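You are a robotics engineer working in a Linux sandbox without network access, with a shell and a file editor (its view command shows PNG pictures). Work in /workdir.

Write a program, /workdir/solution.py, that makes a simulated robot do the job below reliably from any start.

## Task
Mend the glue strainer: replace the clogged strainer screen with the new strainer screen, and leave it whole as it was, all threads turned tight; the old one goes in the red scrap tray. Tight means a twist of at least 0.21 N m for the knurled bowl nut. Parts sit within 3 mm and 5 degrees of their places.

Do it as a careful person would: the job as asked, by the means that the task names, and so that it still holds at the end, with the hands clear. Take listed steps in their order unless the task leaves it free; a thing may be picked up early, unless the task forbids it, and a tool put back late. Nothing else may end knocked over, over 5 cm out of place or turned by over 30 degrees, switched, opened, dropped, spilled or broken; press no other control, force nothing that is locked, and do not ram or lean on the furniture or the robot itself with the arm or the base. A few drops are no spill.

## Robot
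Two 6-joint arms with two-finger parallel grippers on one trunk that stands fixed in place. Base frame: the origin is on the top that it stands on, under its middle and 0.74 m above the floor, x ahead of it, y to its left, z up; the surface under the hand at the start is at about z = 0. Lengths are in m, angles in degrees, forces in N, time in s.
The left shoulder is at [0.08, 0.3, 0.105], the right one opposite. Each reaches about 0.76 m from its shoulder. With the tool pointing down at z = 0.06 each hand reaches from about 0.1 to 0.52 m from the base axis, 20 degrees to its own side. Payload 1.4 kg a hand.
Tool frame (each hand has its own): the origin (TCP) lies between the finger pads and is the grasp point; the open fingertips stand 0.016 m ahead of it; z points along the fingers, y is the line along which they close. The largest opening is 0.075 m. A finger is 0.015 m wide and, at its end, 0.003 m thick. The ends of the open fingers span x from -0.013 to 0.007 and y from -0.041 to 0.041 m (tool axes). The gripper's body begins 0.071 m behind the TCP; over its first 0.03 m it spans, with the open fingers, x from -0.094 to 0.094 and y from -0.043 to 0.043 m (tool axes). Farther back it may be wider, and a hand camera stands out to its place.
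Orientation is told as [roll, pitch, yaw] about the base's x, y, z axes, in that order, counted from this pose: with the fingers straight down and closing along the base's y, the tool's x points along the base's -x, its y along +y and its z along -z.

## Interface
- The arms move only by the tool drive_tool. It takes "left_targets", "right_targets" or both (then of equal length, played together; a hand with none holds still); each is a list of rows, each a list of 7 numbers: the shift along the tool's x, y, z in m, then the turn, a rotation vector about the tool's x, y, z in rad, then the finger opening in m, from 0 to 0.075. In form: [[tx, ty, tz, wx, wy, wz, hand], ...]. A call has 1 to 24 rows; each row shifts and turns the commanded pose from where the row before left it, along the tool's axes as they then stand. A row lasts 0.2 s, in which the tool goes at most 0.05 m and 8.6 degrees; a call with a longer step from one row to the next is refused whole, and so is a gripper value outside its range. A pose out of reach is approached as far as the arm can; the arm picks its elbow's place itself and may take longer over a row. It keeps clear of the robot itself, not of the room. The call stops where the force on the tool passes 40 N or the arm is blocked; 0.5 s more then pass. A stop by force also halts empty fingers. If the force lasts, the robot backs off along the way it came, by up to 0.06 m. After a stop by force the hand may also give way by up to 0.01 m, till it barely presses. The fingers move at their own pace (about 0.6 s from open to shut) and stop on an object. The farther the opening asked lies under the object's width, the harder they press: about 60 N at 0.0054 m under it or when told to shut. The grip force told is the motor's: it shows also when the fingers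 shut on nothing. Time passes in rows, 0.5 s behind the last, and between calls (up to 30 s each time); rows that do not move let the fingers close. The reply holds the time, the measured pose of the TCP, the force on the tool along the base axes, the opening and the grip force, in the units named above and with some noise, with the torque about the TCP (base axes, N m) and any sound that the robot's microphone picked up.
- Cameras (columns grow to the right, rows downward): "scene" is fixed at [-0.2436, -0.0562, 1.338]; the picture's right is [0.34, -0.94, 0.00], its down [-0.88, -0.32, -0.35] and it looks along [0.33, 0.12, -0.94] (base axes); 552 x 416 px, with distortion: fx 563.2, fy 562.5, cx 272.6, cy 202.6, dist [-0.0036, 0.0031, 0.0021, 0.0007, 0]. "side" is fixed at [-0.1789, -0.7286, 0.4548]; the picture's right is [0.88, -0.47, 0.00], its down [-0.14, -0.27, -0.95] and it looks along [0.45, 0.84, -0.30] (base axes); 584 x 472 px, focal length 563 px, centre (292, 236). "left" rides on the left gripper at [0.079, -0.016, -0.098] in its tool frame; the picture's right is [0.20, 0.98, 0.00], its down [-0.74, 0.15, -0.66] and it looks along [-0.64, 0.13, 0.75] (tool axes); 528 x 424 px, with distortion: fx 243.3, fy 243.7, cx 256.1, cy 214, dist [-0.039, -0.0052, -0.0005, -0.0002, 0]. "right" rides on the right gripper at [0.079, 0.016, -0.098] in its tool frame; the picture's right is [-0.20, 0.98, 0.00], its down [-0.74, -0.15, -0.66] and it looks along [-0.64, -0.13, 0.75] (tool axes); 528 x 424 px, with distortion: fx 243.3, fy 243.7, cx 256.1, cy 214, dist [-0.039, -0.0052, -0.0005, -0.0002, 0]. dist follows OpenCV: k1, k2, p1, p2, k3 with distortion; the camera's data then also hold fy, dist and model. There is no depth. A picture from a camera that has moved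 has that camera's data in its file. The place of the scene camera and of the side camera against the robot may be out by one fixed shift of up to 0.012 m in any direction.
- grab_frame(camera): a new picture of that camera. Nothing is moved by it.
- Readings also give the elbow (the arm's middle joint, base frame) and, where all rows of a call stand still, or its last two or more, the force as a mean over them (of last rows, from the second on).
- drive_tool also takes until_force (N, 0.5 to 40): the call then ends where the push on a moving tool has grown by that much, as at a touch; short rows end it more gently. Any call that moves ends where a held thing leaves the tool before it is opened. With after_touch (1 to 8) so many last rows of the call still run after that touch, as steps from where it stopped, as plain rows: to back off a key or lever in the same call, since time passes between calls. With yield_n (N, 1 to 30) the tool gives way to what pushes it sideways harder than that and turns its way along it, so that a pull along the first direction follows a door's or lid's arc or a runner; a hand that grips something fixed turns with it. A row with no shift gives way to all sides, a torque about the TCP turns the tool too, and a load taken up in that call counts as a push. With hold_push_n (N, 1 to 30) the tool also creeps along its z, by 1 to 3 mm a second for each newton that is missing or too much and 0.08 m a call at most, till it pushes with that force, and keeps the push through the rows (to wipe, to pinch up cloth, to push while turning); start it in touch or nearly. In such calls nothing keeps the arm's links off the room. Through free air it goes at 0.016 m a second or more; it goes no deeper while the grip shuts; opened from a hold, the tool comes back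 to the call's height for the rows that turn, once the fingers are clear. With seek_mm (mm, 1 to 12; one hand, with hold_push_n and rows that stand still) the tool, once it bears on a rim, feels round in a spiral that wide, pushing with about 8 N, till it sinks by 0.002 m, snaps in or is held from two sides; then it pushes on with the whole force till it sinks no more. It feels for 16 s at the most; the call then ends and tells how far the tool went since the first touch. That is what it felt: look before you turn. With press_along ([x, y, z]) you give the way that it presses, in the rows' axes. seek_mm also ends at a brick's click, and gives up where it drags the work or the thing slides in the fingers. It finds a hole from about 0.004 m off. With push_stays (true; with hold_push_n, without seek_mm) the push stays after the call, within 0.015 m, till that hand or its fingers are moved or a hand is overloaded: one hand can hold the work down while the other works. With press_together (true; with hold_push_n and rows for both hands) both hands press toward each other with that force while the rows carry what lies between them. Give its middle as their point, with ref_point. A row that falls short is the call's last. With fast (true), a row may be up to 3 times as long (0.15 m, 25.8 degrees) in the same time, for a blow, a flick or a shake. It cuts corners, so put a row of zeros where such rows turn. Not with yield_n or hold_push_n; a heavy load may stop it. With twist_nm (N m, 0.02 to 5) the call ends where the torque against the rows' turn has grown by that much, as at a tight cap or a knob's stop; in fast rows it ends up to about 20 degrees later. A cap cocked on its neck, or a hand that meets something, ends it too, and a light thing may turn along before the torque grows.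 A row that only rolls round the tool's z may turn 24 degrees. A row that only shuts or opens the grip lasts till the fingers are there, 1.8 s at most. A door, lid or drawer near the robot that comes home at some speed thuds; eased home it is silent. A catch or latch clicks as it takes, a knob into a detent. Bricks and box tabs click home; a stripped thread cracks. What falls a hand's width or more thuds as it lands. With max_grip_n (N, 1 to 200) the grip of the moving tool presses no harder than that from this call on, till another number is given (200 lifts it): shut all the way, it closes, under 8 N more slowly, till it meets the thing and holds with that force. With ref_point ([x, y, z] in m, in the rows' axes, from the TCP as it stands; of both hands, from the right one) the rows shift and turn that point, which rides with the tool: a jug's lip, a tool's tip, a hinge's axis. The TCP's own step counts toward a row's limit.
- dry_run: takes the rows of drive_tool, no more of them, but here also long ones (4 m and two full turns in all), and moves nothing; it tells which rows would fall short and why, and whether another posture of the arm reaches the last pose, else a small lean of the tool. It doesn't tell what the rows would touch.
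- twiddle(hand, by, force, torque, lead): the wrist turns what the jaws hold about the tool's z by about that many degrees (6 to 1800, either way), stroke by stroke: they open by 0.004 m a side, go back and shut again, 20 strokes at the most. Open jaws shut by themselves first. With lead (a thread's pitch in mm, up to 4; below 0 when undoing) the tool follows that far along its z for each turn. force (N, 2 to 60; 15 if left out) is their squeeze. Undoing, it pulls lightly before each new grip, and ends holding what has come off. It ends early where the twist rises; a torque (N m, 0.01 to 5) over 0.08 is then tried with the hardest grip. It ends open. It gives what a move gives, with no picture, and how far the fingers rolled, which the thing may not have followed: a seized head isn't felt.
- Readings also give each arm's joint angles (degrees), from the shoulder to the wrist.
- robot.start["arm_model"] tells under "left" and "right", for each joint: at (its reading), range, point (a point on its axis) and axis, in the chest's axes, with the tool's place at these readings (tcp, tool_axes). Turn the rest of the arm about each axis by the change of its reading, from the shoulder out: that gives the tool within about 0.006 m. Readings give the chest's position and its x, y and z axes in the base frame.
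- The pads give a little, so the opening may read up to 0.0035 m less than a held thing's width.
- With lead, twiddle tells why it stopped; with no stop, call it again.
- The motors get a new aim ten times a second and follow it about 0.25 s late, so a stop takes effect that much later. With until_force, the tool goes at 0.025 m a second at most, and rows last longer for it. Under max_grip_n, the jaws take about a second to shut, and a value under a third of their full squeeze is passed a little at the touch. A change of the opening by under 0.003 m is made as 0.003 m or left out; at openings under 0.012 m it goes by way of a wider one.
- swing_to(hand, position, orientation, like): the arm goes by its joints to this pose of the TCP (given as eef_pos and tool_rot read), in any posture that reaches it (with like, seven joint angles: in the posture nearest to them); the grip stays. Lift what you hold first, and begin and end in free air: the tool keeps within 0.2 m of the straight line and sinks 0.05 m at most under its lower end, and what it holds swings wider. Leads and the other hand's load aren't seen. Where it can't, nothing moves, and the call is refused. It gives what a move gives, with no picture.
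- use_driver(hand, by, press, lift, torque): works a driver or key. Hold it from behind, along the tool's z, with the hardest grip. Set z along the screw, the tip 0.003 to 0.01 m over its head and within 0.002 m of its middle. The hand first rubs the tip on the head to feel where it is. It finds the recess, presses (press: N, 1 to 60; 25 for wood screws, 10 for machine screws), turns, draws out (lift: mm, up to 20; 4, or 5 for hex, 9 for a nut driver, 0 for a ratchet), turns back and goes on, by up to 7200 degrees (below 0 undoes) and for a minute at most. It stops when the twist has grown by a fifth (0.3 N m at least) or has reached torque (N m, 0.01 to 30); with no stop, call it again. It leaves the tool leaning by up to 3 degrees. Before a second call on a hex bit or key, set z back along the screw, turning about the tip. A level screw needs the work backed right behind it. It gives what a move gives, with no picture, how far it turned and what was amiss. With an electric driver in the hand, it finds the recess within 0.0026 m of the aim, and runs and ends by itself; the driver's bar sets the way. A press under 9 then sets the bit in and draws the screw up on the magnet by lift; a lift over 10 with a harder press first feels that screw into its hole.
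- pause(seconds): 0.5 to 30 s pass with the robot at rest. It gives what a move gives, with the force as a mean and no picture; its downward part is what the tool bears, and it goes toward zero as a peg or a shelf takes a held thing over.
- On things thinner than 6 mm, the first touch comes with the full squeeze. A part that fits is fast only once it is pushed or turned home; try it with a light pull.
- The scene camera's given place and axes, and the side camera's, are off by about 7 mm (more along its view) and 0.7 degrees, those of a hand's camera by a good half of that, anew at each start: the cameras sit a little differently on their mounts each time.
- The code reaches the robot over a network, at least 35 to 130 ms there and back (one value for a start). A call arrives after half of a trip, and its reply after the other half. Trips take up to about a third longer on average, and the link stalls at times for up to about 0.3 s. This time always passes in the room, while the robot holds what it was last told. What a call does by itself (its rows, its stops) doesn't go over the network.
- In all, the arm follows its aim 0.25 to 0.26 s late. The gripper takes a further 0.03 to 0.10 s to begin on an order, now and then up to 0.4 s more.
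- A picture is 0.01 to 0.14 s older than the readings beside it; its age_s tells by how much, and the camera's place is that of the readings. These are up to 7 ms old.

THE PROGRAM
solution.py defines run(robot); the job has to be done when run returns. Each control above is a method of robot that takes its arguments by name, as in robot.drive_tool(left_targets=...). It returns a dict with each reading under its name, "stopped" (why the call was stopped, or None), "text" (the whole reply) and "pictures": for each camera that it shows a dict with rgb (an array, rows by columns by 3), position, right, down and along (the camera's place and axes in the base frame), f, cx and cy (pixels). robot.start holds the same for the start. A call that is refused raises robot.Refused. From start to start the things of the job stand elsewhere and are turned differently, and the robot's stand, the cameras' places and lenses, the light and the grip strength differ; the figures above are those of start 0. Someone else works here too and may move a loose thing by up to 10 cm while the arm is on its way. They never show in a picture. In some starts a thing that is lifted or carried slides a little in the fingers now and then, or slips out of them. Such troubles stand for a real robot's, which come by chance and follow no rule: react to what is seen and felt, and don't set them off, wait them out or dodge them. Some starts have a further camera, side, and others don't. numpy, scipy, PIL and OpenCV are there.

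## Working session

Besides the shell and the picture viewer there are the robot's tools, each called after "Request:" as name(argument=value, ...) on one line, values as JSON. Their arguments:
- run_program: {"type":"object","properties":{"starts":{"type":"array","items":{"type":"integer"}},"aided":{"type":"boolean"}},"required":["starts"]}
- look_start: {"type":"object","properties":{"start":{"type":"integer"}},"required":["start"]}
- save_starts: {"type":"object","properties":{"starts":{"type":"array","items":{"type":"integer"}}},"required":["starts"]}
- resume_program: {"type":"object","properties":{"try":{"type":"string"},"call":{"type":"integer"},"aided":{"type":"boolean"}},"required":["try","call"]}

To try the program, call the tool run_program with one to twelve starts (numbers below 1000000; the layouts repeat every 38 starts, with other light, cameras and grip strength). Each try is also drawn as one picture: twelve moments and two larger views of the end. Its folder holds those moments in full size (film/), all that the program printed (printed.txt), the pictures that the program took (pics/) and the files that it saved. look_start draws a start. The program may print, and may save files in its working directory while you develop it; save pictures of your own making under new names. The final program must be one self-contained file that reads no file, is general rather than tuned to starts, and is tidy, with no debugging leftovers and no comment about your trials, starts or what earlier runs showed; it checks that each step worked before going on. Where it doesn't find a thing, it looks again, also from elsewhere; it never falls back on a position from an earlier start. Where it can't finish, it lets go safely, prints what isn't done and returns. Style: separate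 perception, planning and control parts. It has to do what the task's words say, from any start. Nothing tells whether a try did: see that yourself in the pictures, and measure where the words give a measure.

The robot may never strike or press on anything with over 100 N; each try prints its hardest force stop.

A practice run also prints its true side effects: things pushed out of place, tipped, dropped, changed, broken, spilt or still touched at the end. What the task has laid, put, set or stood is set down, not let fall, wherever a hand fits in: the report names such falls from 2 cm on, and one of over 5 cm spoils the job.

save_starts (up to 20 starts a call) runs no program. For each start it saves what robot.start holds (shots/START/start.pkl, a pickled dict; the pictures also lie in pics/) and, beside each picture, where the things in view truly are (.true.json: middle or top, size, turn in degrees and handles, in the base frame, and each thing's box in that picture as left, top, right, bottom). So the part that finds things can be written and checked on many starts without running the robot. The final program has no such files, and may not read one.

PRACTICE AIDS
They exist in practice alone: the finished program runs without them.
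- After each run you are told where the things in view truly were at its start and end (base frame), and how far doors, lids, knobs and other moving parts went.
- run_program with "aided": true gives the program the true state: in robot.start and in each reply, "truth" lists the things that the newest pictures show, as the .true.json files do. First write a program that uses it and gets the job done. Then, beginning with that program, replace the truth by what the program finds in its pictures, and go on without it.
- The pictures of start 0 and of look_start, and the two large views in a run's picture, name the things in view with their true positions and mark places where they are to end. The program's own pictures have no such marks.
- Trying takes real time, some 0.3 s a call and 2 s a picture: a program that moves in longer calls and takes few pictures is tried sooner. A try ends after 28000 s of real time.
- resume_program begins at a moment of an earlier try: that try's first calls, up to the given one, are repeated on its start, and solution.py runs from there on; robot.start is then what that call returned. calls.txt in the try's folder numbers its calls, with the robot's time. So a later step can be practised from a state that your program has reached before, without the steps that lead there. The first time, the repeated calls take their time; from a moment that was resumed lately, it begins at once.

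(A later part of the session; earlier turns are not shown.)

```bash
cd /workdir && cat src/20_vision.py src/21_things.py
```

```text
# ======================================================================================
# Perception
# ======================================================================================

# A tint is a direction in log(red, green, blue) in which a thing stands out.
TINTS = {"blue": (-1, 0, 1), "not blue": (1, 0, -1), "red": (1, -1, 0), "brass": (0.6, 0.6, -0.9),
         "dark": (-0.4, -0.4, -0.4), "light": (0.4, 0.4, 0.4), "glassy": (-7, 3.5, 3.5), "any": (0, 0, 0)}


def ramp(value, low, high):
    return np.clip((value - low) / (high - low), 0, 1)


def blocked(eye, points, solids, grow=0.0):
    """Whether a solid lies between the eye and each point."""
    hidden = np.zeros(points.shape[:-1], bool)
    for solid in solids:
        half = np.add(solid.half, solid.pad + grow)
        start = (eye - place_of(solid.frame)) @ solid.frame[:3, :3]
        span = (points - eye) @ solid.frame[:3, :3]
        span = np.where(np.abs(span) < 1e-9, 1e-9, span)
        ends = (-half - start) / span, (half - start) / span
        enter, leave = np.minimum(*ends).max(-1), np.maximum(*ends).min(-1)
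        if solid.round:
            square = (span[..., :2] ** 2).sum(-1)
            middle = -(span[..., :2] @ start[:2]) / square
            width = middle ** 2 - (start[:2] @ start[:2] - half[0] ** 2) / square
            width = np.sign(width) * np.sqrt(np.abs(width))
            enter, leave = np.maximum(enter, middle - width), np.minimum(leave, middle + width)
        hidden |= (enter < leave) & (enter > 0) & (enter < 1)
    return hidden


class View:
    """A picture, the camera that took it, and maps of its colours and edges."""

    def __init__(self, picture):
        self.given = pose(picture["position"], squared_up([picture[k] for k in ("right", "down", "along")]))
        self.frame = self.given
        self.focal = np.array([picture["f"], picture.get("fy", picture["f"])])
        self.centre = np.array([picture["cx"], picture["cy"]])
        self.dist = picture.get("dist", np.zeros(5))
        self.rgb = cv2.GaussianBlur(np.asarray(picture["rgb"], np.float32), (0, 0), 0.5)
        self.size = np.array(self.rgb.shape[1::-1])
        self.open = np.ones(self.rgb.shape[:2], np.uint8)      # 0 where the hand itself shows
        self.maps = {}
        self.height_doubt = 0.0     # how far the camera's height over the top may be off
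        self.robot = []             # solids: the robot as it stood

    def eye(self):
        return place_of(self.frame)

    def pixels(self, points):
        """Where points show; far outside the picture if they lie behind or beside the camera."""
        local = (points - self.eye()) @ self.frame[:3, :3]
        depth = np.maximum(local[..., 2], 1e-6)
        x, y = local[..., 0] / depth, local[..., 1] / depth
        k1, k2, p1, p2, k3 = self.dist
        r2 = np.minimum(x * x + y * y, 3.0)
        gain = 1 + r2 * (k1 + r2 * (k2 + r2 * k3))
        bent = [x * (gain + 2 * p1 * y) + p2 * r2, y * (gain + 2 * p2 * x) + p1 * r2]
        return np.clip(np.stack(bent, -1) * self.focal + self.centre, -1e4, 1e4)

    def at(self, image, pixels):
        """The values of a map at pixels; 0 outside it and on the hand."""
        column, row = np.moveaxis(np.rint(pixels).astype(int), -1, 0)
        inside = (column > 0) & (column < self.size[0] - 1) & (row > 0) & (row < self.size[1] - 1)
        column, row = column * inside, row * inside
        return image[row, column] * (inside & (self.open[row, column] > 0))

    def shows(self, points):
        return self.at(self.open, self.pixels(points)) > 0

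    def leave_out(self, corners):
        hull = cv2.convexHull(np.rint(self.pixels(corners)).astype(np.int32))
        cv2.fillConvexPoly(self.open, hull, 0)
        cv2.polylines(self.open, [hull], True, 0, 4)

    def colours_at(self, pixels):
        pixels = pixels.astype(np.float32)
        return cv2.remap(self.rgb, pixels[..., 0], pixels[..., 1], cv2.INTER_LINEAR,
                         borderMode=cv2.BORDER_REPLICATE)

    def map(self, name):
        """How much each pixel has a colour, or how light it is; the bare top counts as grey."""
        if name not in self.maps:
            logs = np.log(self.rgb + 8)
            top = self.pixels(np.mgrid[-0.04:0.3:0.01, -0.45:0.45:0.01, 0:1].reshape(3, -1).T)
            top = top[self.at(self.open, top) > 0]
            grey = np.log(self.colours_at(top[None])[0] + 8) if len(top) > 100 else logs.reshape(-1, 3)
            level = logs.mean(-1) - np.median(grey.mean(1))
            red, green, blue = np.moveaxis(logs - np.median(grey - grey.mean(1, keepdims=True), 0), -1, 0)
            self.maps.update(red=ramp(red - green, 0.4, 0.7), blue=ramp(blue - red, 0.2, 0.5),
                             brass=ramp(green - blue, 0.2, 0.5) * ramp(red - green, -0.05, 0.05),
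                             coloured=ramp(np.ptp([red, green, blue], axis=0), 0.2, 0.45),
                             level=level,
                             glassy=cv2.GaussianBlur((green + blue) / 2 - red, (0, 0), 1.2))
        return self.maps[name]

    def edges(self, blur):
        """Complex map: the strength of edges, from 0 to 1, at twice the angle of their normal."""
        if blur not in self.maps:
            logs = cv2.GaussianBlur(np.log(self.rgb + 20), (0, 0), 0.7)
            dx, dy = (cv2.Sobel(logs, -1, *order, scale=1 / 8) for order in ((1, 0), (0, 1)))
            xx, yy, xy = (cv2.GaussianBlur(m.mean(-1), (0, 0), blur) for m in (dx * dx, dy * dy, dx * dy))
            self.maps[blur] = (xx - yy + 2j * xy) / (xx + yy + 0.015 ** 2 / blur)
        return self.maps[blur]


@dataclass
class Outline:
    """Points on the edges of a thing, as seen from one or many eyes."""
    points: np.ndarray      # (..., n, 3)
    along: np.ndarray       # the edge's direction
    inward: np.ndarray      # toward the side that has the tint
    tint: np.ndarray
    weight: np.ndarray      # (..., n, 1); 0 where the edge is not to be seen

    @staticmethod
    def of(points, along, inward, tint, weight=1.0):
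        *vectors, weight = np.broadcast_arrays(points, along, inward, np.array(TINTS[tint], float),
                                               np.asarray(weight, float)[..., None])
        return Outline(*vectors, weight[..., :1])

    @staticmethod
    def join(pieces):
        lead = np.broadcast_shapes(*(piece.points.shape[:-2] for piece in pieces))
        return Outline(*(np.concatenate([np.broadcast_to(a, lead + a.shape[-2:]) for a in arrays], -2)
                         for arrays in zip(*(vars(piece).values() for piece in pieces))))

    def moved(self, frame):
        axes = np.swapaxes(frame[..., :3, :3], -1, -2)
        return Outline(carry(frame, self.points), self.along @ axes, self.inward @ axes, self.tint, self.weight)

    def part(self, chosen):
        return Outline(*(values[chosen] for values in vars(self).values()))

    def behind(self, solids, eye, grow=1.5 * MM):
        """The outline without what the solids hide."""
        seen = ~blocked(eye, self.points, solids, grow)
        return Outline(self.points, self.along, self.inward, self.tint, self.weight * seen[..., None])


def segment(start, end, inward, count, tint, weight=1.0):
    start, end = np.asarray(start, float)[..., None, :], np.asarray(end, float)[..., None, :]
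    points = start + (end - start) * ((np.arange(count)[:, None] + 1) / (count + 1))
    return Outline.of(points, unit(end - start), np.asarray(inward, float)[..., None, :], tint,
                      np.asarray(weight)[..., None])


def arc(radius, height, middle, half, count, tint, weight=1.0):
    """Part of a level circle about the z axis, reaching `half` to either side of the angle `middle`."""
    angles = np.asarray(middle)[..., None] + np.multiply.outer(half, (2 * np.arange(count) + 1) / count - 1)
    outward = np.stack([np.cos(angles), np.sin(angles), 0 * angles], -1)
    return Outline.of(radius * outward + height * UP, np.cross(UP, outward), -outward, tint,
                      np.asarray(weight)[..., None])


def facing(eye, radius):
    """The direction of the eye from the z axis, and half the angle of a cylinder that it sees."""
    away = np.maximum(np.hypot(eye[..., 0], eye[..., 1]), radius)
    return np.arctan2(eye[..., 1], eye[..., 0]), np.arccos(radius / away)


def flanks(eye, radius, bottom, top, count, tint):
    """The two lines that bound an upright cylinder."""
    middle, half = facing(eye, radius)
    lines = []
    for angle in (middle - half, middle + half):
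        outward = np.stack([np.cos(angle), np.sin(angle), 0 * angle], -1)
        foot = radius * outward
        lines.append(segment(foot + bottom * UP, foot + top * UP, -outward, count, tint, half > 0.3))
    return Outline.join(lines)


def drum_outline(eye, radius, bottom, top, count, tint, top_tint=None):
    """The silhouette of a cylinder along z."""
    middle, half = facing(eye, radius)
    pieces = [flanks(eye, radius, bottom, top, int(count * (top - bottom) / radius / 7) + 1, tint)]
    for level, shows, end_tint in ((top, eye[..., 2] > top, top_tint or tint), (bottom, eye[..., 2] < bottom, tint)):
        if shows.any():
            pieces.append(arc(radius, level, middle + np.pi, np.pi - half, count, end_tint, shows))
        if not shows.all():
            pieces.append(arc(radius, level, middle, half, count * 2 // 3, end_tint, ~shows & (half > 0.3)))
    return Outline.join(pieces)


def box_outline(eye, half_x, half_y, bottom, top, count, tint):
    """The silhouette of a level box from above, without its upright edges."""
    pieces = []
    for x, y in ((1, 0), (0, 1), (-1, 0), (0, -1)):
        outward = np.array([x, y, 0.0])
        middle, side = outward * [half_x, half_y, 0], np.array([-y * half_x, x * half_y, 0])
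        middle = middle + np.where((eye - middle) @ outward > 0, bottom, top)[..., None] * UP
        pieces.append(segment(middle - side, middle + side, -outward, count, tint))
    return Outline.join(pieces)


def likeness(view, outline, blur):
    """From about 0 to 1, how well the picture's edges run along outlines (..., n)."""
    pixels = view.pixels(outline.points)
    along = view.pixels(outline.points + 0.2 * MM * outline.along) - pixels
    along = along[..., 0] + 1j * along[..., 1]
    agreement = -(view.at(view.edges(blur), pixels) * np.conj(along) ** 2).real / (np.abs(along) ** 2 + 1e-12)
    weight = outline.weight[..., 0]
    return (agreement * weight).sum(-1) / np.maximum(weight.sum(-1), 1)


def trace(view, outline, reach):
    """Look across an outline, `reach` pixels either way, for the edges it stands for.

    Returns the pixels found, the normals there, their weights, and which points were in sight.
    """
    pixels = view.pixels(outline.points)
    along = unit(view.pixels(outline.points + 0.1 * MM * outline.along) - pixels)
    normals = np.stack([-along[:, 1], along[:, 0]], 1)
    inward = view.pixels(outline.points + 0.1 * MM * outline.inward) - pixels
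    normals *= np.where((normals * inward).sum(1) < 0, -1, 1)[:, None]
    shifts = np.arange(-reach - 1.5, reach + 1.6, 0.25)
    across = pixels[:, None] + shifts[:, None] * normals[:, None]
    colours = np.mean([view.colours_at(across + shift * along[:, None]) for shift in (-1, 0, 1)], 0)
    strength = np.linalg.norm(colours[:, 9:-3] - colours[:, 3:-9], axis=-1)
    logs = np.log(colours + 8)
    tinted = ((logs[:, 12:] - logs[:, :-12]) * outline.tint[:, None]).sum(-1)
    strength = np.where(outline.tint.any(1)[:, None], (strength + 8) * ramp(tinted, 0, 0.2), strength)
    shifts = shifts[6:-6]
    peaks = strength == ndimage.maximum_filter1d(strength, 5, axis=1)
    peaks[:, [0, -1]] = False
    merit = peaks * np.sqrt(strength) * np.exp(-(shifts / reach) ** 2)
    best = merit.argmax(1)
    in_sight = (view.at(view.open, pixels) > 0) & (outline.weight[:, 0] > 0)
    found = ramp((strength * peaks)[np.arange(len(best)), best], 4, 12) * in_sight
    return pixels + shifts[best, None] * normals, normals, found * outline.weight[:, 0], in_sight


@dataclass
class Fit:
    """A thing's pose as fitted to the edges in one picture."""
    frame: np.ndarray
    rates: np.ndarray       # |rates @ nudge - misses| is how badly a nudged pose fits the edges alone
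    misses: np.ndarray
    in_sight: float         # share of the outline that could be seen
    matched: float          # share of that which lies on an edge


EDGE_NOISE = 0.7    # pixels


def fit_outline(view, outline_from, start, spread, reaches, hiders=()):
    """Move a thing from `start` till its outline lies on the picture's edges.

    outline_from(eye) gives the outline in the thing's own frame; `spread` holds the
    standard deviations, or the covariance, of the nudge that may be needed.
    """
    stiffness = np.linalg.inv(np.diag(np.square(spread)) if np.ndim(spread) == 1 else spread)
    step, probes = np.zeros(6), np.vstack([np.zeros(6), 1e-6 * np.eye(6)])
    for reach in reaches:
        frame = nudge(start, step)
        outline = outline_from(carry(inverse(frame), view.eye()[None])[0])
        found, normals, weight, in_sight = trace(view, outline.moved(frame).behind(hiders, view.eye()), reach)
        for _ in range(4):
            frame = nudge(start, step)
            off = ((found - view.pixels(carry(nudge(frame, probes), outline.points))) * normals).sum(-1)
            trust = np.sqrt(weight / (1 + (off[0] / max(reach / 4, 0.5)) ** 2)) / max(reach / 4, EDGE_NOISE)
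            rates, misses = (off[0] - off[1:]).T / 1e-6 * trust[:, None], off[0] * trust
            step += np.linalg.solve(rates.T @ rates + stiffness, rates.T @ misses - stiffness @ step)
    basis, rates = np.linalg.qr(rates)
    on_edge = (weight > 0.3 * outline.weight[:, 0]) & (np.abs(off[0]) < 1)
    return Fit(frame, rates, basis.T @ misses, in_sight.sum() / max((outline.weight > 0).sum(), 1),
               on_edge.sum() / max(in_sight.sum(), 1))


# ---- what the things look like

BOWL_TINGE = 0.04       # how much more "glassy" the bowl's wall makes what is behind it


@dataclass
class Looks:
    """How to know a thing in a picture."""
    outline: object         # gives the Outline for an eye in the thing's frame
    colour: object          # tells for a view and poses how well the colours agree, up to about 1
    middle: np.ndarray      # a point that has to be in sight
    faint: float = 0.0      # how much its faint edges have to make up for a weak colour


def eyes_in(frames, view):
    return carry(inverse(frames), view.eye()[None])[..., 0, :]


def spots(*rows):
    """A colour test from rows of (colour, points that have it, weight). Points out of sight count little."""
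    def test(view, frames):
        total = 0
        for colour, points, weight in rows:
            pixels = view.pixels(carry(frames, points))
            in_sight = np.maximum(view.at(view.open, pixels).mean(-1), 0.5)
            total = total + weight * view.at(view.map(colour), pixels).mean(-1) / in_sight
        return total
    return test


def ring(radius, height, count=8):
    return arc(radius, height, 0.0, np.pi, count, "any").points


def frame_of_points(half_x, half_y, height):
    """Points round a level rectangle."""
    return box_outline(UP, half_x, half_y, height, height, 5, "any").points


def part_outline(part, eye, count=36):
    """A part's silhouette, the rim and the hole of the end that shows, and what is seen through the bowl."""
    shape, radius = part.shape(), part.radius
    eye = carry(inverse(shape), eye[..., None, :])[..., 0, :]
    (middle, half), above, below = facing(eye, radius), eye[..., 2] > part.height, eye[..., 2] < 0
    pieces = [drum_outline(eye, radius, part.hub, part.height, count, part.tint, "any" if part.is_clear() else None)]
    for rim, end, shows in ((part.height, part.height, above), (part.hub, 0, below)):
        if shows.any():
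            pieces.append(arc(radius, rim, middle, half, count // 2, "any", 0.5 * shows * (half > 0.3)))
        if shows.any() and (end or not part.is_clear()):
            pieces.append(arc(part.hole, end, middle, np.pi, int(count * part.hole / radius) + 2,
                              "dark" if part.tint in ("brass", "any") else "any", shows))
    if part.hub and below.any():
        pieces.append(arc(HUB_RADIUS, 0, middle, np.pi, count // 4, "any", 0.5 * below))
    if part.is_clear():
        pieces += [arc(radius - BOWL_WALL, 0, middle, np.pi, count, "any", 0.5),
                   arc(radius, part.height - BOWL_TOP, middle, half, count // 2, "any", 0.5 * (half > 0.3))]
    return Outline.join(pieces).moved(shape)


def part_colour(part, view, frames):
    """How well the colours just inside and outside a part's silhouette suit it."""
    frames = frames @ part.shape()
    eyes = eyes_in(frames, view)
    rim = drum_outline(eyes, part.radius, part.hub, part.height, 12, "any")
    centre = view.pixels(carry(frames, np.outer([part.hub + part.height], UP) / 2))
    spokes = view.pixels(carry(frames, rim.points)) - centre
    inner, outer = centre + 0.75 * spokes, centre + 1.3 * spokes
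    weight = rim.weight[..., 0] * view.at(view.open, inner)

    def at(colour, pixels):
        return view.at(view.map(colour), pixels)

    def step(colour):
        return (at(colour, inner) - at(colour, outer)) * view.at(view.open, outer)

    def mean(values):
        return (values * weight).sum(-1) / np.maximum(weight.sum(-1), 0.6 * rim.weight.sum((-2, -1)))

    if part.is_clear():
        tinged = np.clip(2 - 2 * np.abs(step("glassy") / BOWL_TINGE - 1), -0.3, 1)
        gleams = np.where(rim.points[..., 2] == part.height, 0.8 * ramp(step("level"), 0, 0.1), -1)
        return 0.65 * mean(np.maximum(tinged, gleams))
    if part.tint == "any":
        tinted = -mean(at("coloured", inner))
    else:
        tinted = mean(at(part.tint, inner) - 0.7 * at(part.tint, outer))
    if part.tint in ("red", "blue"):
        return tinted
    end = np.multiply.outer(part.height * (eyes[..., 2] > 0), UP)[..., None, :]
    hole, wall = (at("level", view.pixels(carry(frames, ring(radius, 0) + end))).mean(-1)
                  for radius in (part.hole / 2, part.hole + 2 * MM))
    dark_hole = ramp(wall - hole, 0.1, 0.9) * (np.abs(eyes[..., 2] - part.height / 2) > part.height / 2)
    if part.tint == "brass":
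        return 0.75 * tinted + 0.35 * dark_hole
    lighter = mean(np.clip(step("level") / 0.15, -1, 1))
    return tinted + 0.7 * np.maximum(dark_hole, lighter * part.lies())


def part_looks(part):
    return Looks(partial(part_outline, part), partial(part_colour, part), part.top() * UP, 0.6 * part.is_clear())


def foot_outline(eye):
    """The strainer's blue plate, the block on it and the two brass fittings."""
    pieces = [box_outline(eye, 44 * MM, 58.3 * MM, 0, 8.4 * MM, 24, "blue"),
              box_outline(eye, 33.6 * MM, 35.9 * MM, 8.4 * MM, 39.9 * MM, 12, "not blue")]
    radius, end = 6.2 * MM, 69.2 * MM
    for side in (-1, 1):
        frame = pose(24.2 * MM * UP, turn([-side * np.pi / 2, 0, 0]))
        local = carry(inverse(frame), eye[..., None, :])[..., 0, :]
        rim = facing(local, radius)[0] + np.pi * (local[..., 2] > end)
        pieces += [flanks(local, radius, 48 * MM, end, 6, "brass").moved(frame),
                   arc(radius, end, rim, 1.0, 4, "brass").moved(frame)]
    return pieces


def strainer_outline(eye, stack):
    """The strainer with the given parts on its stud."""
    plate, block, *fittings = foot_outline(eye)
    _, body, pipes, *above = STRAINER.body
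    above += [part.body[0].moved(pose(part.seat * UP)) for part in stack]
    pieces = [plate.behind([body, pipes] + above, eye), block.behind([pipes] + above, eye)]
    pieces += [piece.behind([body] + above, eye) for piece in fittings]
    for x, y in ((1, 1), (1, -1), (-1, 1), (-1, -1)):
        at = np.array([x * 34.9, y * 49.9, 0]) * MM
        bolt = drum_outline(eye - at, 4.3 * MM, 8.4 * MM, 10 * MM, 6, "not blue").moved(pose(at))
        pieces.append(bolt.behind([body, pipes] + above, eye))
    names, far = [part.name for part in stack], facing(eye, STUD_RADIUS)[0] + np.pi
    if "nut" in names:
        nut = stack[-1]
        pieces.append(part_outline(nut, eye - nut.seat * UP).moved(pose(nut.seat * UP)))
    else:
        foot = max([0.056] + [part.seat + part.height + 0.003 for part in stack])
        if foot < 0.120:
            pieces.append(flanks(eye, 3.6 * MM, foot, 0.124, int((0.124 - foot) / 0.004), "any"))
        pieces += [flanks(eye, 3.85 * MM, max(foot, 0.130), 0.143, 6, "any"),
                   arc(2.6 * MM, STUD_TOP, far, 1.0, 6, "any")]
    if "bowl" not in names:
        pieces.append(arc(28.5 * MM, 47.4 * MM, far, 1.3, 16, "dark", 0.5).behind(above[1:], eye))
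    return Outline.join(pieces)


def strainer_looks():
    """The whole strainer from afar."""
    def outline(eye):
        return Outline.join(foot_outline(eye)[:1] + [drum_outline(eye, 16 * MM, 0.138, 0.151, 18, "brass")])

    fittings = np.array([(0, y, 0.028) for y in (-0.064, -0.052, 0.052, 0.064)])
    return Looks(outline, spots(("blue", frame_of_points(0.040, 0.053, 0.008), 1.5),
                                ("blue", frame_of_points(0.056, 0.070, 0), -1), ("brass", fittings, 0.5),
                                ("brass", ring(0.010, 0.151), 0.5), ("coloured", ring(0.022, 0.060), -0.3)),
                 0.04 * UP)


def tray_looks():
    half_x, half_y = TRAY_HALF
    inside = np.vstack([frame_of_points(half_x - 0.005, half_y - 0.005, TRAY_HEIGHT),
                        frame_of_points(half_x / 2, half_y / 2, TRAY_HEIGHT / 2)])
    return Looks(lambda eye: box_outline(eye, half_x, half_y, 0, TRAY_HEIGHT, 12, "red"),
                 spots(("red", inside, 1), ("red", frame_of_points(half_x + 0.018, half_y + 0.018, 0.015), -1)),
                 TRAY_HEIGHT * UP)


def leaflet_looks():
    """The board's edges and the coloured drawings on it."""
    def on_board(*places):
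        spread = [(0, y + dy, z + dz) for y, z in places for dy, dz in ((-8, 0), (8, 0), (0, -5), (0, 5))]
        return carry(LEAFLET_BOARD, np.array(spread) * MM)

    corners = np.array([(0, y * LEAFLET_HALF_WIDTH, z * LEAFLET_LENGTH) for y, z in ((1, 0), (-1, 0), (-1, 1), (1, 1))])
    edges = Outline.join([segment(a, b, unit(corners.mean(0) - (a + b) / 2), 20, "light")
                          for a, b in zip(corners, np.roll(corners, 1, 0))]).moved(LEAFLET_BOARD)
    blue = on_board((-53, 214), (-88, 263), (-128, 90), (-189, 90), (-128, 49), (-189, 49), (-60, 28), (140, 158))
    blank = on_board(*[(y, z) for y in (190, 85, -10, -115) for z in (60, 225)], (-100, 290), (-170, 290))
    colour = spots(("blue", blue, 1), ("red", on_board((150, 78), (116, 127)), 0.5),
                   ("brass", on_board((49, 78), (13, 128)), 0.5), ("coloured", blank, -0.3))
    return Looks(lambda eye: edges, colour, LEAFLET_BOARD[:3, 2] * LEAFLET_LENGTH / 3)


def looks_of(thing):
    if isinstance(thing, Part):
        return part_looks(thing)
    return {STRAINER: strainer_looks, TRAY: tray_looks, LEAFLET: leaflet_looks}[thing]()


def robot_feet_outline(eye, chains):
    """The plates on which the arms stand, and the foot of the mast."""
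    plates = [box_outline(eye - [*chain.base, 0], 0.035, 0.100, 0, 0.002, 24, "dark").moved(pose((*chain.base, 0)))
              for chain in chains]
    return Outline.join(plates + [drum_outline(eye, 0.05, 0, 0.045, 30, "any")])


# The outlines of the right hand's fingers as its camera sees them, each from the outer edge of
# its root over the tip to the inner edge, in mm from the finger's face. The left hand mirrors them.
FINGER_EDGES = {-1: [(5.0, -23.8, -63.7), (7.7, -20.9, -49.9), (7.5, -6.1, -14.0), (7.3, -1.7, 13.0),
                     (4.8, -0.5, 15.8), (-6.3, 0.0, 14.5), (-53.8, -2.9, -36.3)],
                1: [(6.0, 24.4, -61.7), (6.2, 24.4, -53.8), (6.9, 6.5, -12.7), (7.5, 1.5, 12.9),
                    (4.7, -0.1, 16.1), (-8.3, -0.7, 12.7), (-61.3, 2.8, -46.5)]}


def finger_corners(side, opening):
    mirror = [1, -1 if side == "left" else 1, 1]
    return [(np.array(edge) * MM + [0, sign * opening / 2, 0]) * mirror for sign, edge in FINGER_EDGES.items()]


def fingers_outline(side, opening):
    pieces = []
    for corners in finger_corners(side, opening):
        middle = corners[[1, 2, 5, 6]].mean(0)
        pieces += [segment(a, b, unit(middle - (a + b) / 2), count, "dark")
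                   for a, b, count in zip(corners, corners[1:], (3, 12, 8, 2, 3, 14))]
    return Outline.join(pieces)
```

```bash
cd /workdir && cat src/22_model.py src/23_finding.py
```

```text
# ---- where an arm truly is

class ArmModel:
    """How an arm truly stands, and where its camera sits, given what its motors read.

    The unknowns are fitted to pictures of the arm's own fingers and of the strainer: the joints'
    offsets and their sag under load, nudges of the camera's mount and of the arm's foot, and the
    strainer's turn.
    """
    OFFSET, SAG, MOUNT, FOOT, YAW = slice(0, 6), slice(6, 12), slice(12, 18), slice(18, 24), 24
    SPREAD = np.r_[[2 * DEG] * 6, [0.001, 0.04, 0.05, 0.07, 0.15, 0.001], [4 * MM] * 3, [0.4 * DEG] * 3,
                   [3 * MM, 3 * MM, 3 * MM, 0.4 * DEG, 0.7 * DEG, 0.1 * DEG], 0.7 * DEG]
    UNEXPLAINED = np.array([0.4 * MM] * 3 + [0.15 * DEG] * 3)

    def __init__(self, start, side):
        self.side, self.chain = side, Chain(start, side)
        self.mount = inverse(self.chain.tool) @ View(start["pictures"][side]).given
        self.values, self.covariance = 0 * self.SPREAD, np.diag(self.SPREAD ** 2)
        self.anchor = np.eye(4)     # the strainer as first found
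        self.sightings = []
        self.body = self.chain      # the chain where it truly stands

    def strainer(self, values):
        return self.anchor @ level_pose(0.0, 0.0, values[..., self.YAW])

    def foot(self, values):
        foot = pose((*self.chain.base, 0))
        return nudge(foot, values[..., self.FOOT]) @ inverse(foot)

    def error(self, q, values):
        return values[..., self.OFFSET] + values[..., self.SAG] * self.chain.levers(q)

    def true_joints(self, read):
        return read + self.error(read, self.values)

    def read_joints(self, q):
        return q - self.error(q - self.error(q, self.values), self.values)

    def true_mount(self, values=None):
        return nudge(self.mount, (self.values if values is None else values)[..., self.MOUNT])

    def camera(self, read):
        return self.body.forward(self.true_joints(read)) @ self.true_mount()

    def predict(self, read, values):
        """The camera's pose from the strainer at these readings, or from the tool if there are none."""
        if read is None:
            return self.true_mount(values)
        tool = self.foot(values) @ self.chain.forward(read + self.error(read, values))
        return inverse(self.strainer(values)) @ tool @ self.true_mount(values)

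    def shift(self, read, frame, believed, values):
        """The nudge from a fitted frame to where the unknowns put the thing, for a camera at `believed`."""
        return step_between(frame, believed @ inverse(self.predict(read, values)))

    def trials(self):
        return self.values + 1e-6 * np.eye(len(self.values) + 1, len(self.values), -1)

    def doubt(self, read, frame, believed):
        """The covariance of the pose in which the strainer, or the tool, will show."""
        shifts = self.shift(read, frame, believed, self.trials())
        rates = (shifts[1:] - shifts[0]).T / 1e-6
        return rates @ self.covariance @ rates.T + np.diag(2 * self.UNEXPLAINED) ** 2

    def note(self, read, fit, believed):
        """Learn from a fit of the strainer, or of the fingers if `read` is None."""
        loose = fit.rates * self.UNEXPLAINED * (0.3 if read is None else 1)
        soften = np.linalg.inv(np.linalg.cholesky(np.eye(6) + loose @ loose.T))
        self.sightings.append((read, fit.frame, believed, soften @ fit.rates, soften @ fit.misses))
        for _ in range(2):
            trials = self.trials()
            rows = [trials / self.SPREAD]
            for *sighting, rates, misses in self.sightings:
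                off = self.shift(*sighting, trials) @ rates.T - misses
                rows.append(off / np.sqrt(1 + off[0] @ off[0] / 25))
            off = np.hstack(rows)
            rates = (off[1:] - off[0]).T / 1e-6
            self.covariance = np.linalg.inv(rates.T @ rates)
            self.values = self.values - self.covariance @ rates.T @ off[0]
        self.correct()

    def correct(self, motion=np.eye(4)):
        """Let the arm stand where the unknowns say, moved by what a picture has shown to be left."""
        self.body = self.chain.moved(motion @ self.foot(self.values))


def learn_fingers(model, view, opening):
    """Fit the camera's mount to where a picture shows the fingers."""
    outline, start = fingers_outline(model.side, opening), np.eye(4)
    view.frame = model.true_mount()
    if not model.sightings:
        shifts = pose(np.mgrid[-15:16:1.5, -15:16:1.5, -15:16:1.5].reshape(3, -1).T * MM)
        start = shifts[likeness(view, outline.moved(shifts), 1.5).argmax()]
    fit = fit_outline(view, lambda _: outline, start, model.doubt(None, start, view.frame), (4, 3, 2))
    if fit.matched > 0.55:
        model.note(None, fit, view.frame)


def search_strainer(view, expected, stack):
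    """Fit the strainer where the camera may be centimetres and degrees off: first its foot, then its lean."""
    outline = strainer_outline(carry(inverse(expected), view.eye()[None])[0], stack)
    low, high = (outline.part((outline.weight[:, 0] > 0) & ((outline.points[:, 2] > 0.06) == up))
                 for up in (False, True))
    steps = np.mgrid[-33:34:3, -33:34:3, -24:25:8, 0:1, 0:1, -8:9:4].reshape(6, -1).T * np.repeat([MM, DEG], 3)
    leans = np.mgrid[0:1, 0:1, 0:1, -9:9.1:0.75, -9:9.1:0.75, 0:1].reshape(6, -1).T * DEG
    feet, fits = nudge(expected, steps), []
    merit = np.concatenate([likeness(view, low.moved(some), 1.5) for some in np.array_split(feet, 8)])
    for foot in feet[np.argsort(-merit)[:6]]:
        frames = nudge(foot, leans)
        start = frames[likeness(view, high.moved(frames), 1.5).argmax()]
        fits.append(fit_outline(view, lambda eye: strainer_outline(eye, stack), start,
                                [0.01, 0.01, 0.015, 0.04, 0.04, 0.06], (5, 4, 3, 2)))
    return max(fits, key=lambda fit: fit.matched * fit.in_sight)


def learn_strainer(model, view, read, stack):
    """Improve the model from a hand's picture of the strainer. Returns whether the picture showed it."""
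    model.correct()
    view.frame, expected = model.camera(read), model.strainer(model.values)
    doubt = model.doubt(read, expected, view.frame)
    fit = fit_outline(view, lambda eye: strainer_outline(eye, stack), expected, doubt, (6, 4, 3, 2))
    if np.trace(doubt[:3, :3]) > (3 * MM) ** 2:
        fit = max(fit, search_strainer(view, expected, stack), key=lambda fit: fit.matched * fit.in_sight)
    LOG('strainer', fit=fit, expected=expected)
    if fit.matched < 0.58 or fit.in_sight < 0.4:
        return False
    model.note(read, fit, view.frame)
    seen_from = model.strainer(model.values) @ inverse(fit.frame) @ view.frame
    model.correct(seen_from @ inverse(model.camera(read)))
    view.frame = seen_from
    return True


# ---- finding things

@dataclass
class Sighting:
    thing: object       # tilted as it was seen, if it is a part
    frame: np.ndarray
    colour: float       # how well the colours agree, up to about 1
    in_sight: float     # share of the outline that could be seen
    matched: float      # share of that which lies on an edge
    faint: float = 0.0  # what faint edges add

    def merit(self):
        return self.colour + self.matched * np.sqrt(self.in_sight) + self.faint

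    def rests_like(self, other):
        """Whether two sightings of a part have its axis the same way."""
        if self.frame is None or other.frame is None:
            return False
        one, two = ((each.frame @ each.thing.shape())[:3, 2] for each in (self, other))
        return (one @ two if self.thing.one_way else abs(one @ two)) > 0.8


def agreed(rounds):
    """Of the last picture's sightings of a part, the one whose way of resting has most merit in all pictures."""
    def support(sighting):
        return sum(other.merit() for sightings in rounds for other in sightings if other.rests_like(sighting))
    return max(rounds[-1], key=support)


def grid(x_range, y_range, pitch, yaws=(0.0,)):
    """Upright poses on the top."""
    axes = np.arange(*x_range, pitch), np.arange(*y_range, pitch), yaws
    return level_pose(*(values.ravel() for values in np.meshgrid(*axes)))


def grid_round(frame, reach, pitch, yaws=(0.0,)):
    x, y, _ = place_of(frame)
    reach = (np.ceil(reach / pitch) * pitch) * np.array([-1, 1.001])
    return grid(x + reach, y + reach, pitch, yaw_of(frame) + np.asarray(yaws))


def batched(score, frames, size=2000):
    return np.concatenate([score(some) for some in np.array_split(frames, len(frames) // size + 1)])


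def edge_merits(view, looks, blur, frames):
    return likeness(view, looks.outline(eyes_in(frames, view)).moved(frames), blur)


def peaks(frames, merit, count, marks, apart):
    """The poses with most merit that put the marks some way apart."""
    marks, best = carry(frames, marks), []
    while len(best) < count and np.isfinite(merit.max()):
        best.append(merit.argmax())
        merit = np.where(np.linalg.norm(marks - marks[best[-1]], axis=-1).max(1) < apart, -np.inf, merit)
    return frames[best]


def best_frames(view, looks, frames, count):
    """The poses, some way apart, at which a thing best fits the picture."""
    colours = batched(partial(looks.colour, view), frames, 5000)
    chosen = np.argsort(-colours)[:6000 if len(frames) > 20000 else None]
    merit = colours[chosen] + batched(partial(edge_merits, view, looks, 1.5), frames[chosen])
    return peaks(frames[chosen], merit, count, np.zeros((1, 3)), 5 * MM)


def in_view(view, thing, frames, hiders):
    middles = carry(frames, looks_of(thing).middle[None])[..., 0, :]
    return view.shows(middles) & ~blocked(view.eye(), middles, hiders)


def sight(view, thing, frames, hiders=(), count=3):
    """The best Sighting of a thing at about one of the poses."""
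    looks, lean = looks_of(thing), 0.3 * DEG + view.height_doubt / 0.2
    spread = [5 * MM, 5 * MM, 0.5 * MM + view.height_doubt, lean, lean, 5 * DEG]
    frames = frames[in_view(view, thing, frames, hiders)]
    sightings = [Sighting(thing, None, 0, 0, 0)]
    for frame in best_frames(view, looks, frames, count) if len(frames) else []:
        fit = fit_outline(view, looks.outline, frame, spread, (5, 3, 2, 2)[not view.height_doubt:], hiders)
        sightings.append(Sighting(thing, fit.frame, looks.colour(view, fit.frame), fit.in_sight, fit.matched,
                                  looks.faint * edge_merits(view, looks, 1.0, fit.frame)))
    best = max(sightings, key=Sighting.merit)
    LOG('sight', thing=thing.name, n=len(frames), best=best)
    return best


def sight_in_hand(view, part, expected, grip_point):
    """The Sighting of a held part, which may have slid and tipped between the fingers. All in the tool frame."""
    looks, about_grip = looks_of(part), pose(grip_point)
    ends = carry(part.shape(), np.outer([0, part.height], UP))
    lever = np.eye(6)
    lever[:3, 3:] = np.cross(np.eye(3), place_of(expected) - grip_point).T
    spread = lever @ np.diag(np.square([1.5 * MM, 0.4 * MM, 1.2 * MM, 0.7 * DEG, 1.5 * DEG, 0.1 * DEG])) @ lever.T

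    def surprise(frames):
        moved = np.linalg.norm(carry(frames, ends) - carry(expected, ends), axis=-1).max(-1)
        return 0.12 * ramp(moved, 1 * MM, 6 * MM) + 1.5 * moved

    fits = [fit_outline(view, looks.outline, expected, spread, (5, 3, 2, 2))]
    depth = part.top() - carry(inverse(expected), grip_point[None])[0, 2]
    slides = pose(np.mgrid[-6:6.1:1, 0:1, -depth / MM - 8:8.1:1].reshape(3, -1).T * MM)
    tips = about_grip @ pose(axes=turn(np.outer(np.arange(-21, 22, 3) * DEG, [0, 1, 0]))) @ inverse(about_grip)
    frames = (tips[:, None] @ fits[0].frame @ slides).reshape(-1, 4, 4)
    merit = batched(partial(edge_merits, view, looks, 1.0), frames) - surprise(frames)
    fits += [fit_outline(view, looks.outline, frame, spread, (2, 2, 2))
             for frame in peaks(frames, merit, 6, ends, 1.5 * MM)]
    fit = max(fits, key=lambda fit: fit.matched - surprise(fit.frame))
    return Sighting(part, fit.frame, looks.colour(view, fit.frame), fit.in_sight, fit.matched)


def caught_poses(bowl):
    """The poses, from the strainer, in which the bowl may be caught askew with its rim against the screen.

    Either the stud has come through its hole, or its top rests on the stud's tip beside the hole.
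    """
    depth, poses = bowl.height - BOWL_TOP, []
    rests = [(0, bowl.seat + depth + lift) for lift in (3 * MM, 6 * MM)]
    for aside, height in rests + [(aside, STUD_TOP) for aside in np.arange(5, 21, 1.5) * MM]:
        lean = turn([0, np.arcsin((aside + BOWL_PLAY) / depth), 0])
        poses.append(pose(height * UP, lean) @ pose((aside, 0, -depth)))
    ways = level_pose(0.0, 0.0, np.arange(0, 360, 6) * DEG)[:, None]
    return (ways @ poses @ inverse(ways)).reshape(-1, 4, 4)


def camera_error(view, chains, hiders):
    """The motion that puts a fixed camera right, from where it shows the robot's own feet."""
    eye = pose(view.eye())
    outline = robot_feet_outline(view.eye(), chains).behind(hiders, view.eye()).moved(inverse(eye))
    turns = np.mgrid[-3:3:0.1, -3:3:0.1, 0:1].reshape(3, -1).T * DEG @ view.frame[:3, :3].T
    frames = eye @ pose(axes=turn(turns))
    merit = likeness(view, outline.moved(frames), 1.5) - 0.02 * (np.linalg.norm(turns, axis=1) / DEG) ** 2
    fit = fit_outline(view, lambda _: outline, frames[merit.argmax()], [8 * MM] * 3 + [0.5 * DEG] * 3, (4, 3, 2))
    return eye @ inverse(fit.frame) if fit.matched > 0.5 and fit.in_sight > 0.2 else np.eye(4)


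HAND_RANGE = 0.45       # how far a hand's camera can tell the parts


class Scene:
    """Where the things of the job are, as far as is known."""
    # where to search for a thing: range of x, range of y, step, turns
    SEARCH = {LEAFLET: ((0.16, 0.52), (-0.4, 0.4), 0.008, np.arange(-39, 40, 3) * DEG),
              STRAINER: ((0.04, 0.36), (-0.3, 0.3), 0.005, np.arange(-18, 19, 6) * DEG),
              TRAY: ((-0.02, 0.44), (-0.52, 0.52), 0.008, np.arange(0, 180, 10) * DEG)}
    SHOVE = 0.115       # how far someone else may have moved a thing

    def __init__(self):
        self.stack, self.new_screen = strainer_parts()      # the stack is what sits on the stud
        self.unseated = {}      # the poses of parts on the stud that may not be down on their seats
        self.frames = {}        # of all else that stands somewhere
        self.obstacles = []     # solids where something was felt that was not seen
        self.fallen = {}        # parts that may rest any way up, with the sightings from each picture so far

    def frame(self, thing):
        if thing in self.stack:
            return self.unseated.get(thing, raised(self.frames[STRAINER], thing.seat))
        return self.frames[thing]

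    def askew(self, thing):
        """The motion from sitting upright and centred on the stud to how a thing sits there."""
        if thing not in self.unseated:
            return np.eye(4)
        frame = self.unseated[thing]
        return frame @ inverse(raised(self.frames[STRAINER], frame[2, 3]))

    def solids(self, without=()):
        things = list(self.frames) + (self.stack if STRAINER in self.frames and STRAINER not in without else [])
        return MAST + self.obstacles + [solid.moved(self.frame(thing)) for thing in things if thing not in without
                                        for solid in thing.body]

    def unsafe(self):
        """Solids to keep clear of as long as a part is lost."""
        return [ROUND_STUD.moved(self.frames[STRAINER])] if set(self.fallen) - set(self.frames) else []

    def remove(self, thing):
        self.frames.pop(thing, None)
        self.unseated.pop(thing, None)
        if thing in self.stack:
            self.stack.remove(thing)

    def doubt(self, part):
        self.fallen[part] = []

    def lose(self, part):
        self.remove(part)
        self.doubt(part)

    def knows(self, thing):
        return (thing in self.stack or thing in self.frames) and thing not in self.fallen

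    def bench(self, border=0.0):
        """The range of x and of y in which the top lies."""
        return place_of(self.frames[STRAINER])[:2, None] + BENCH + [border, -border]

    def over_tray(self, frames):
        local = place_of(inverse(self.frames[TRAY]) @ frames)
        return (np.abs(local[..., :2]) < TRAY_HALF).all(-1)

    def in_tray(self, part):
        return self.knows(part) and self.knows(TRAY) and bool(self.over_tray(self.frame(part)))

    def bare_places(self):
        """Places well inside the top's edges and outside the tray."""
        frames = grid(*self.bench(0.1), 0.015)
        return place_of(frames[~self.over_tray(frames)])

    def guesses(self, thing):
        """The ways in which a thing may rest."""
        if thing not in self.fallen:
            return [thing]
        return [thing.tilted(tilt) for tilt in (STANDING, LYING, FLIPPED, -LYING)[:4 if thing.one_way else 2]]

    def search_area(self, thing):
        if not isinstance(thing, Part):
            return self.SEARCH[thing]
        steps = (0.006, np.arange(0, 180, 15) * DEG) if thing.lies() else (0.004, [0.0])
        return *self.bench(), *steps

    def free(self, view, thing, frames):
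        """Those of the poses at which nothing else stands."""
        if thing is LEAFLET:
            return frames
        gaps = [solid.distance(place_of(frames) + 12 * MM * UP) for solid in self.solids([thing]) + view.robot]
        return frames[np.min(gaps, 0) > (4 * MM if isinstance(thing, Part) else 0.03)]

    def hiders(self, view, thing):
        return self.solids([thing]) + view.robot if isinstance(thing, Part) else []

    def hides(self, view, thing):
        """Whether a picture cannot show a thing where it is taken to be."""
        return not in_view(view, thing, self.frames[thing], self.hiders(view, thing))

    def sightings(self, view, thing, frames_for, count=3):
        """The best Sighting for each way in which the thing may rest, the best of all first."""
        hiders = self.hiders(view, thing)
        return sorted((sight(view, guess, frames_for(guess), hiders, count) for guess in self.guesses(thing)),
                      key=Sighting.merit, reverse=True)

    def sightings_anywhere(self, view, thing):
        def frames_for(guess):
            frames = grid(*self.search_area(guess))
            if view.height_doubt and isinstance(thing, Part):
                frames = frames[np.linalg.norm(place_of(frames) - view.eye(), axis=1) < HAND_RANGE]
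            return self.free(view, thing, frames)

        return self.sightings(view, thing, frames_for, 5)

    def believe(self, thing, sighting, merit):
        if sighting.merit() < merit:
            return False
        x, y, z = place_of(sighting.frame)
        self.frames[thing] = level_pose(x, y, yaw_of(sighting.frame), np.clip(z, -4 * MM, 7 * MM))
        if thing in self.fallen:
            thing.tilt = sighting.thing.tilt
        return True

    def search(self, views, thing):
        """Look for a thing all over the top. Returns whether one of the pictures shows it."""
        best = max((self.sightings_anywhere(view, thing)[0] for view in views), key=Sighting.merit)
        return self.believe(thing, best, 1.25 if isinstance(thing, Part) else 0.85)

    def track(self, view, thing):
        """Look for a thing where it was, and else where someone may have put it. Returns whether it shows."""
        was = self.frames[thing]

        def near(guess):
            yaws = np.arange(-4, 5, 4) * DEG
            if isinstance(guess, Part):
                yaws = 2 * yaws if guess.lies() and thing.lies() else self.search_area(guess)[3]
            frames = grid_round(was, 12 * MM, 2 * MM, yaws)
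            return np.concatenate([raised(frames, height * view.height_doubt) for height in (-1.5, 0, 1.5)])

        def far(guess):
            return self.free(view, thing, grid_round(was, self.SHOVE, *self.search_area(guess)[2:]))

        sightings = self.sightings(view, thing, near)
        if sightings[0].merit() < 1.1:
            elsewhere = self.sightings(view, thing, far)
            if elsewhere[0].merit() > max(1.25, sightings[0].merit() + 0.3):
                sightings = elsewhere
        if thing in self.fallen and sightings[0].merit() > 1.0:
            if apart(sightings[0].frame, was) > 15 * MM:
                self.doubt(thing)
            self.fallen[thing].append(sightings)
            return self.believe(thing, agreed(self.fallen[thing]), 0.5)
        return thing not in self.fallen and self.believe(thing, sightings[0], 0.8)

    def pin_strainer(self, view):
        """Fix the strainer's pose from all that a fixed camera shows of it."""
        fit = fit_outline(view, lambda eye: strainer_outline(eye, self.stack), self.frames[STRAINER],
                          [5 * MM, 5 * MM, 0.5 * MM, 0.3 * DEG, 0.3 * DEG, 3 * DEG], (2, 2, 2), view.robot)
        frame = fit.frame if fit.matched > 0.5 else self.frames[STRAINER]
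        self.frames[STRAINER] = level_pose(*frame[:2, 3], yaw_of(frame))

    def pose_on_stud(self, views, part):
        """How a part sits or hangs on the stud above the others, or None if the pictures do not show it there."""
        strainer, part = self.frames[STRAINER], part.tilted(STANDING)
        looks, hiders = looks_of(part), [solid.moved(strainer) for solid in STRAINER.body if solid is not STUD]
        frames = pose(np.outer(np.arange(part.seat, part.entry + 3 * MM, MM), UP))
        frames = strainer @ (np.concatenate([frames, caught_poses(part)]) if part.is_clear() else frames)
        merit = sum(edge_merits(view, looks, 1.5, frames) + np.minimum(looks.colour(view, frames), 0.15)
                    for view in views)
        best = frames[merit.argmax()]
        sightings = [sight(view, part, best[None], hiders) for view in views]
        LOG('onstud', part=part.name, xyz=np.r_[(place_of(best @ pose(part.height / 2 * UP)) - place_of(strainer)) / MM, best[:2, 2] / DEG], merit=merit.max() / len(views), fits=[f'{s.matched:.2f}/{s.colour:.2f}' for s in sightings])
        return best if any(each.matched > 0.55 and each.colour > -0.1 for each in sightings) else None
```

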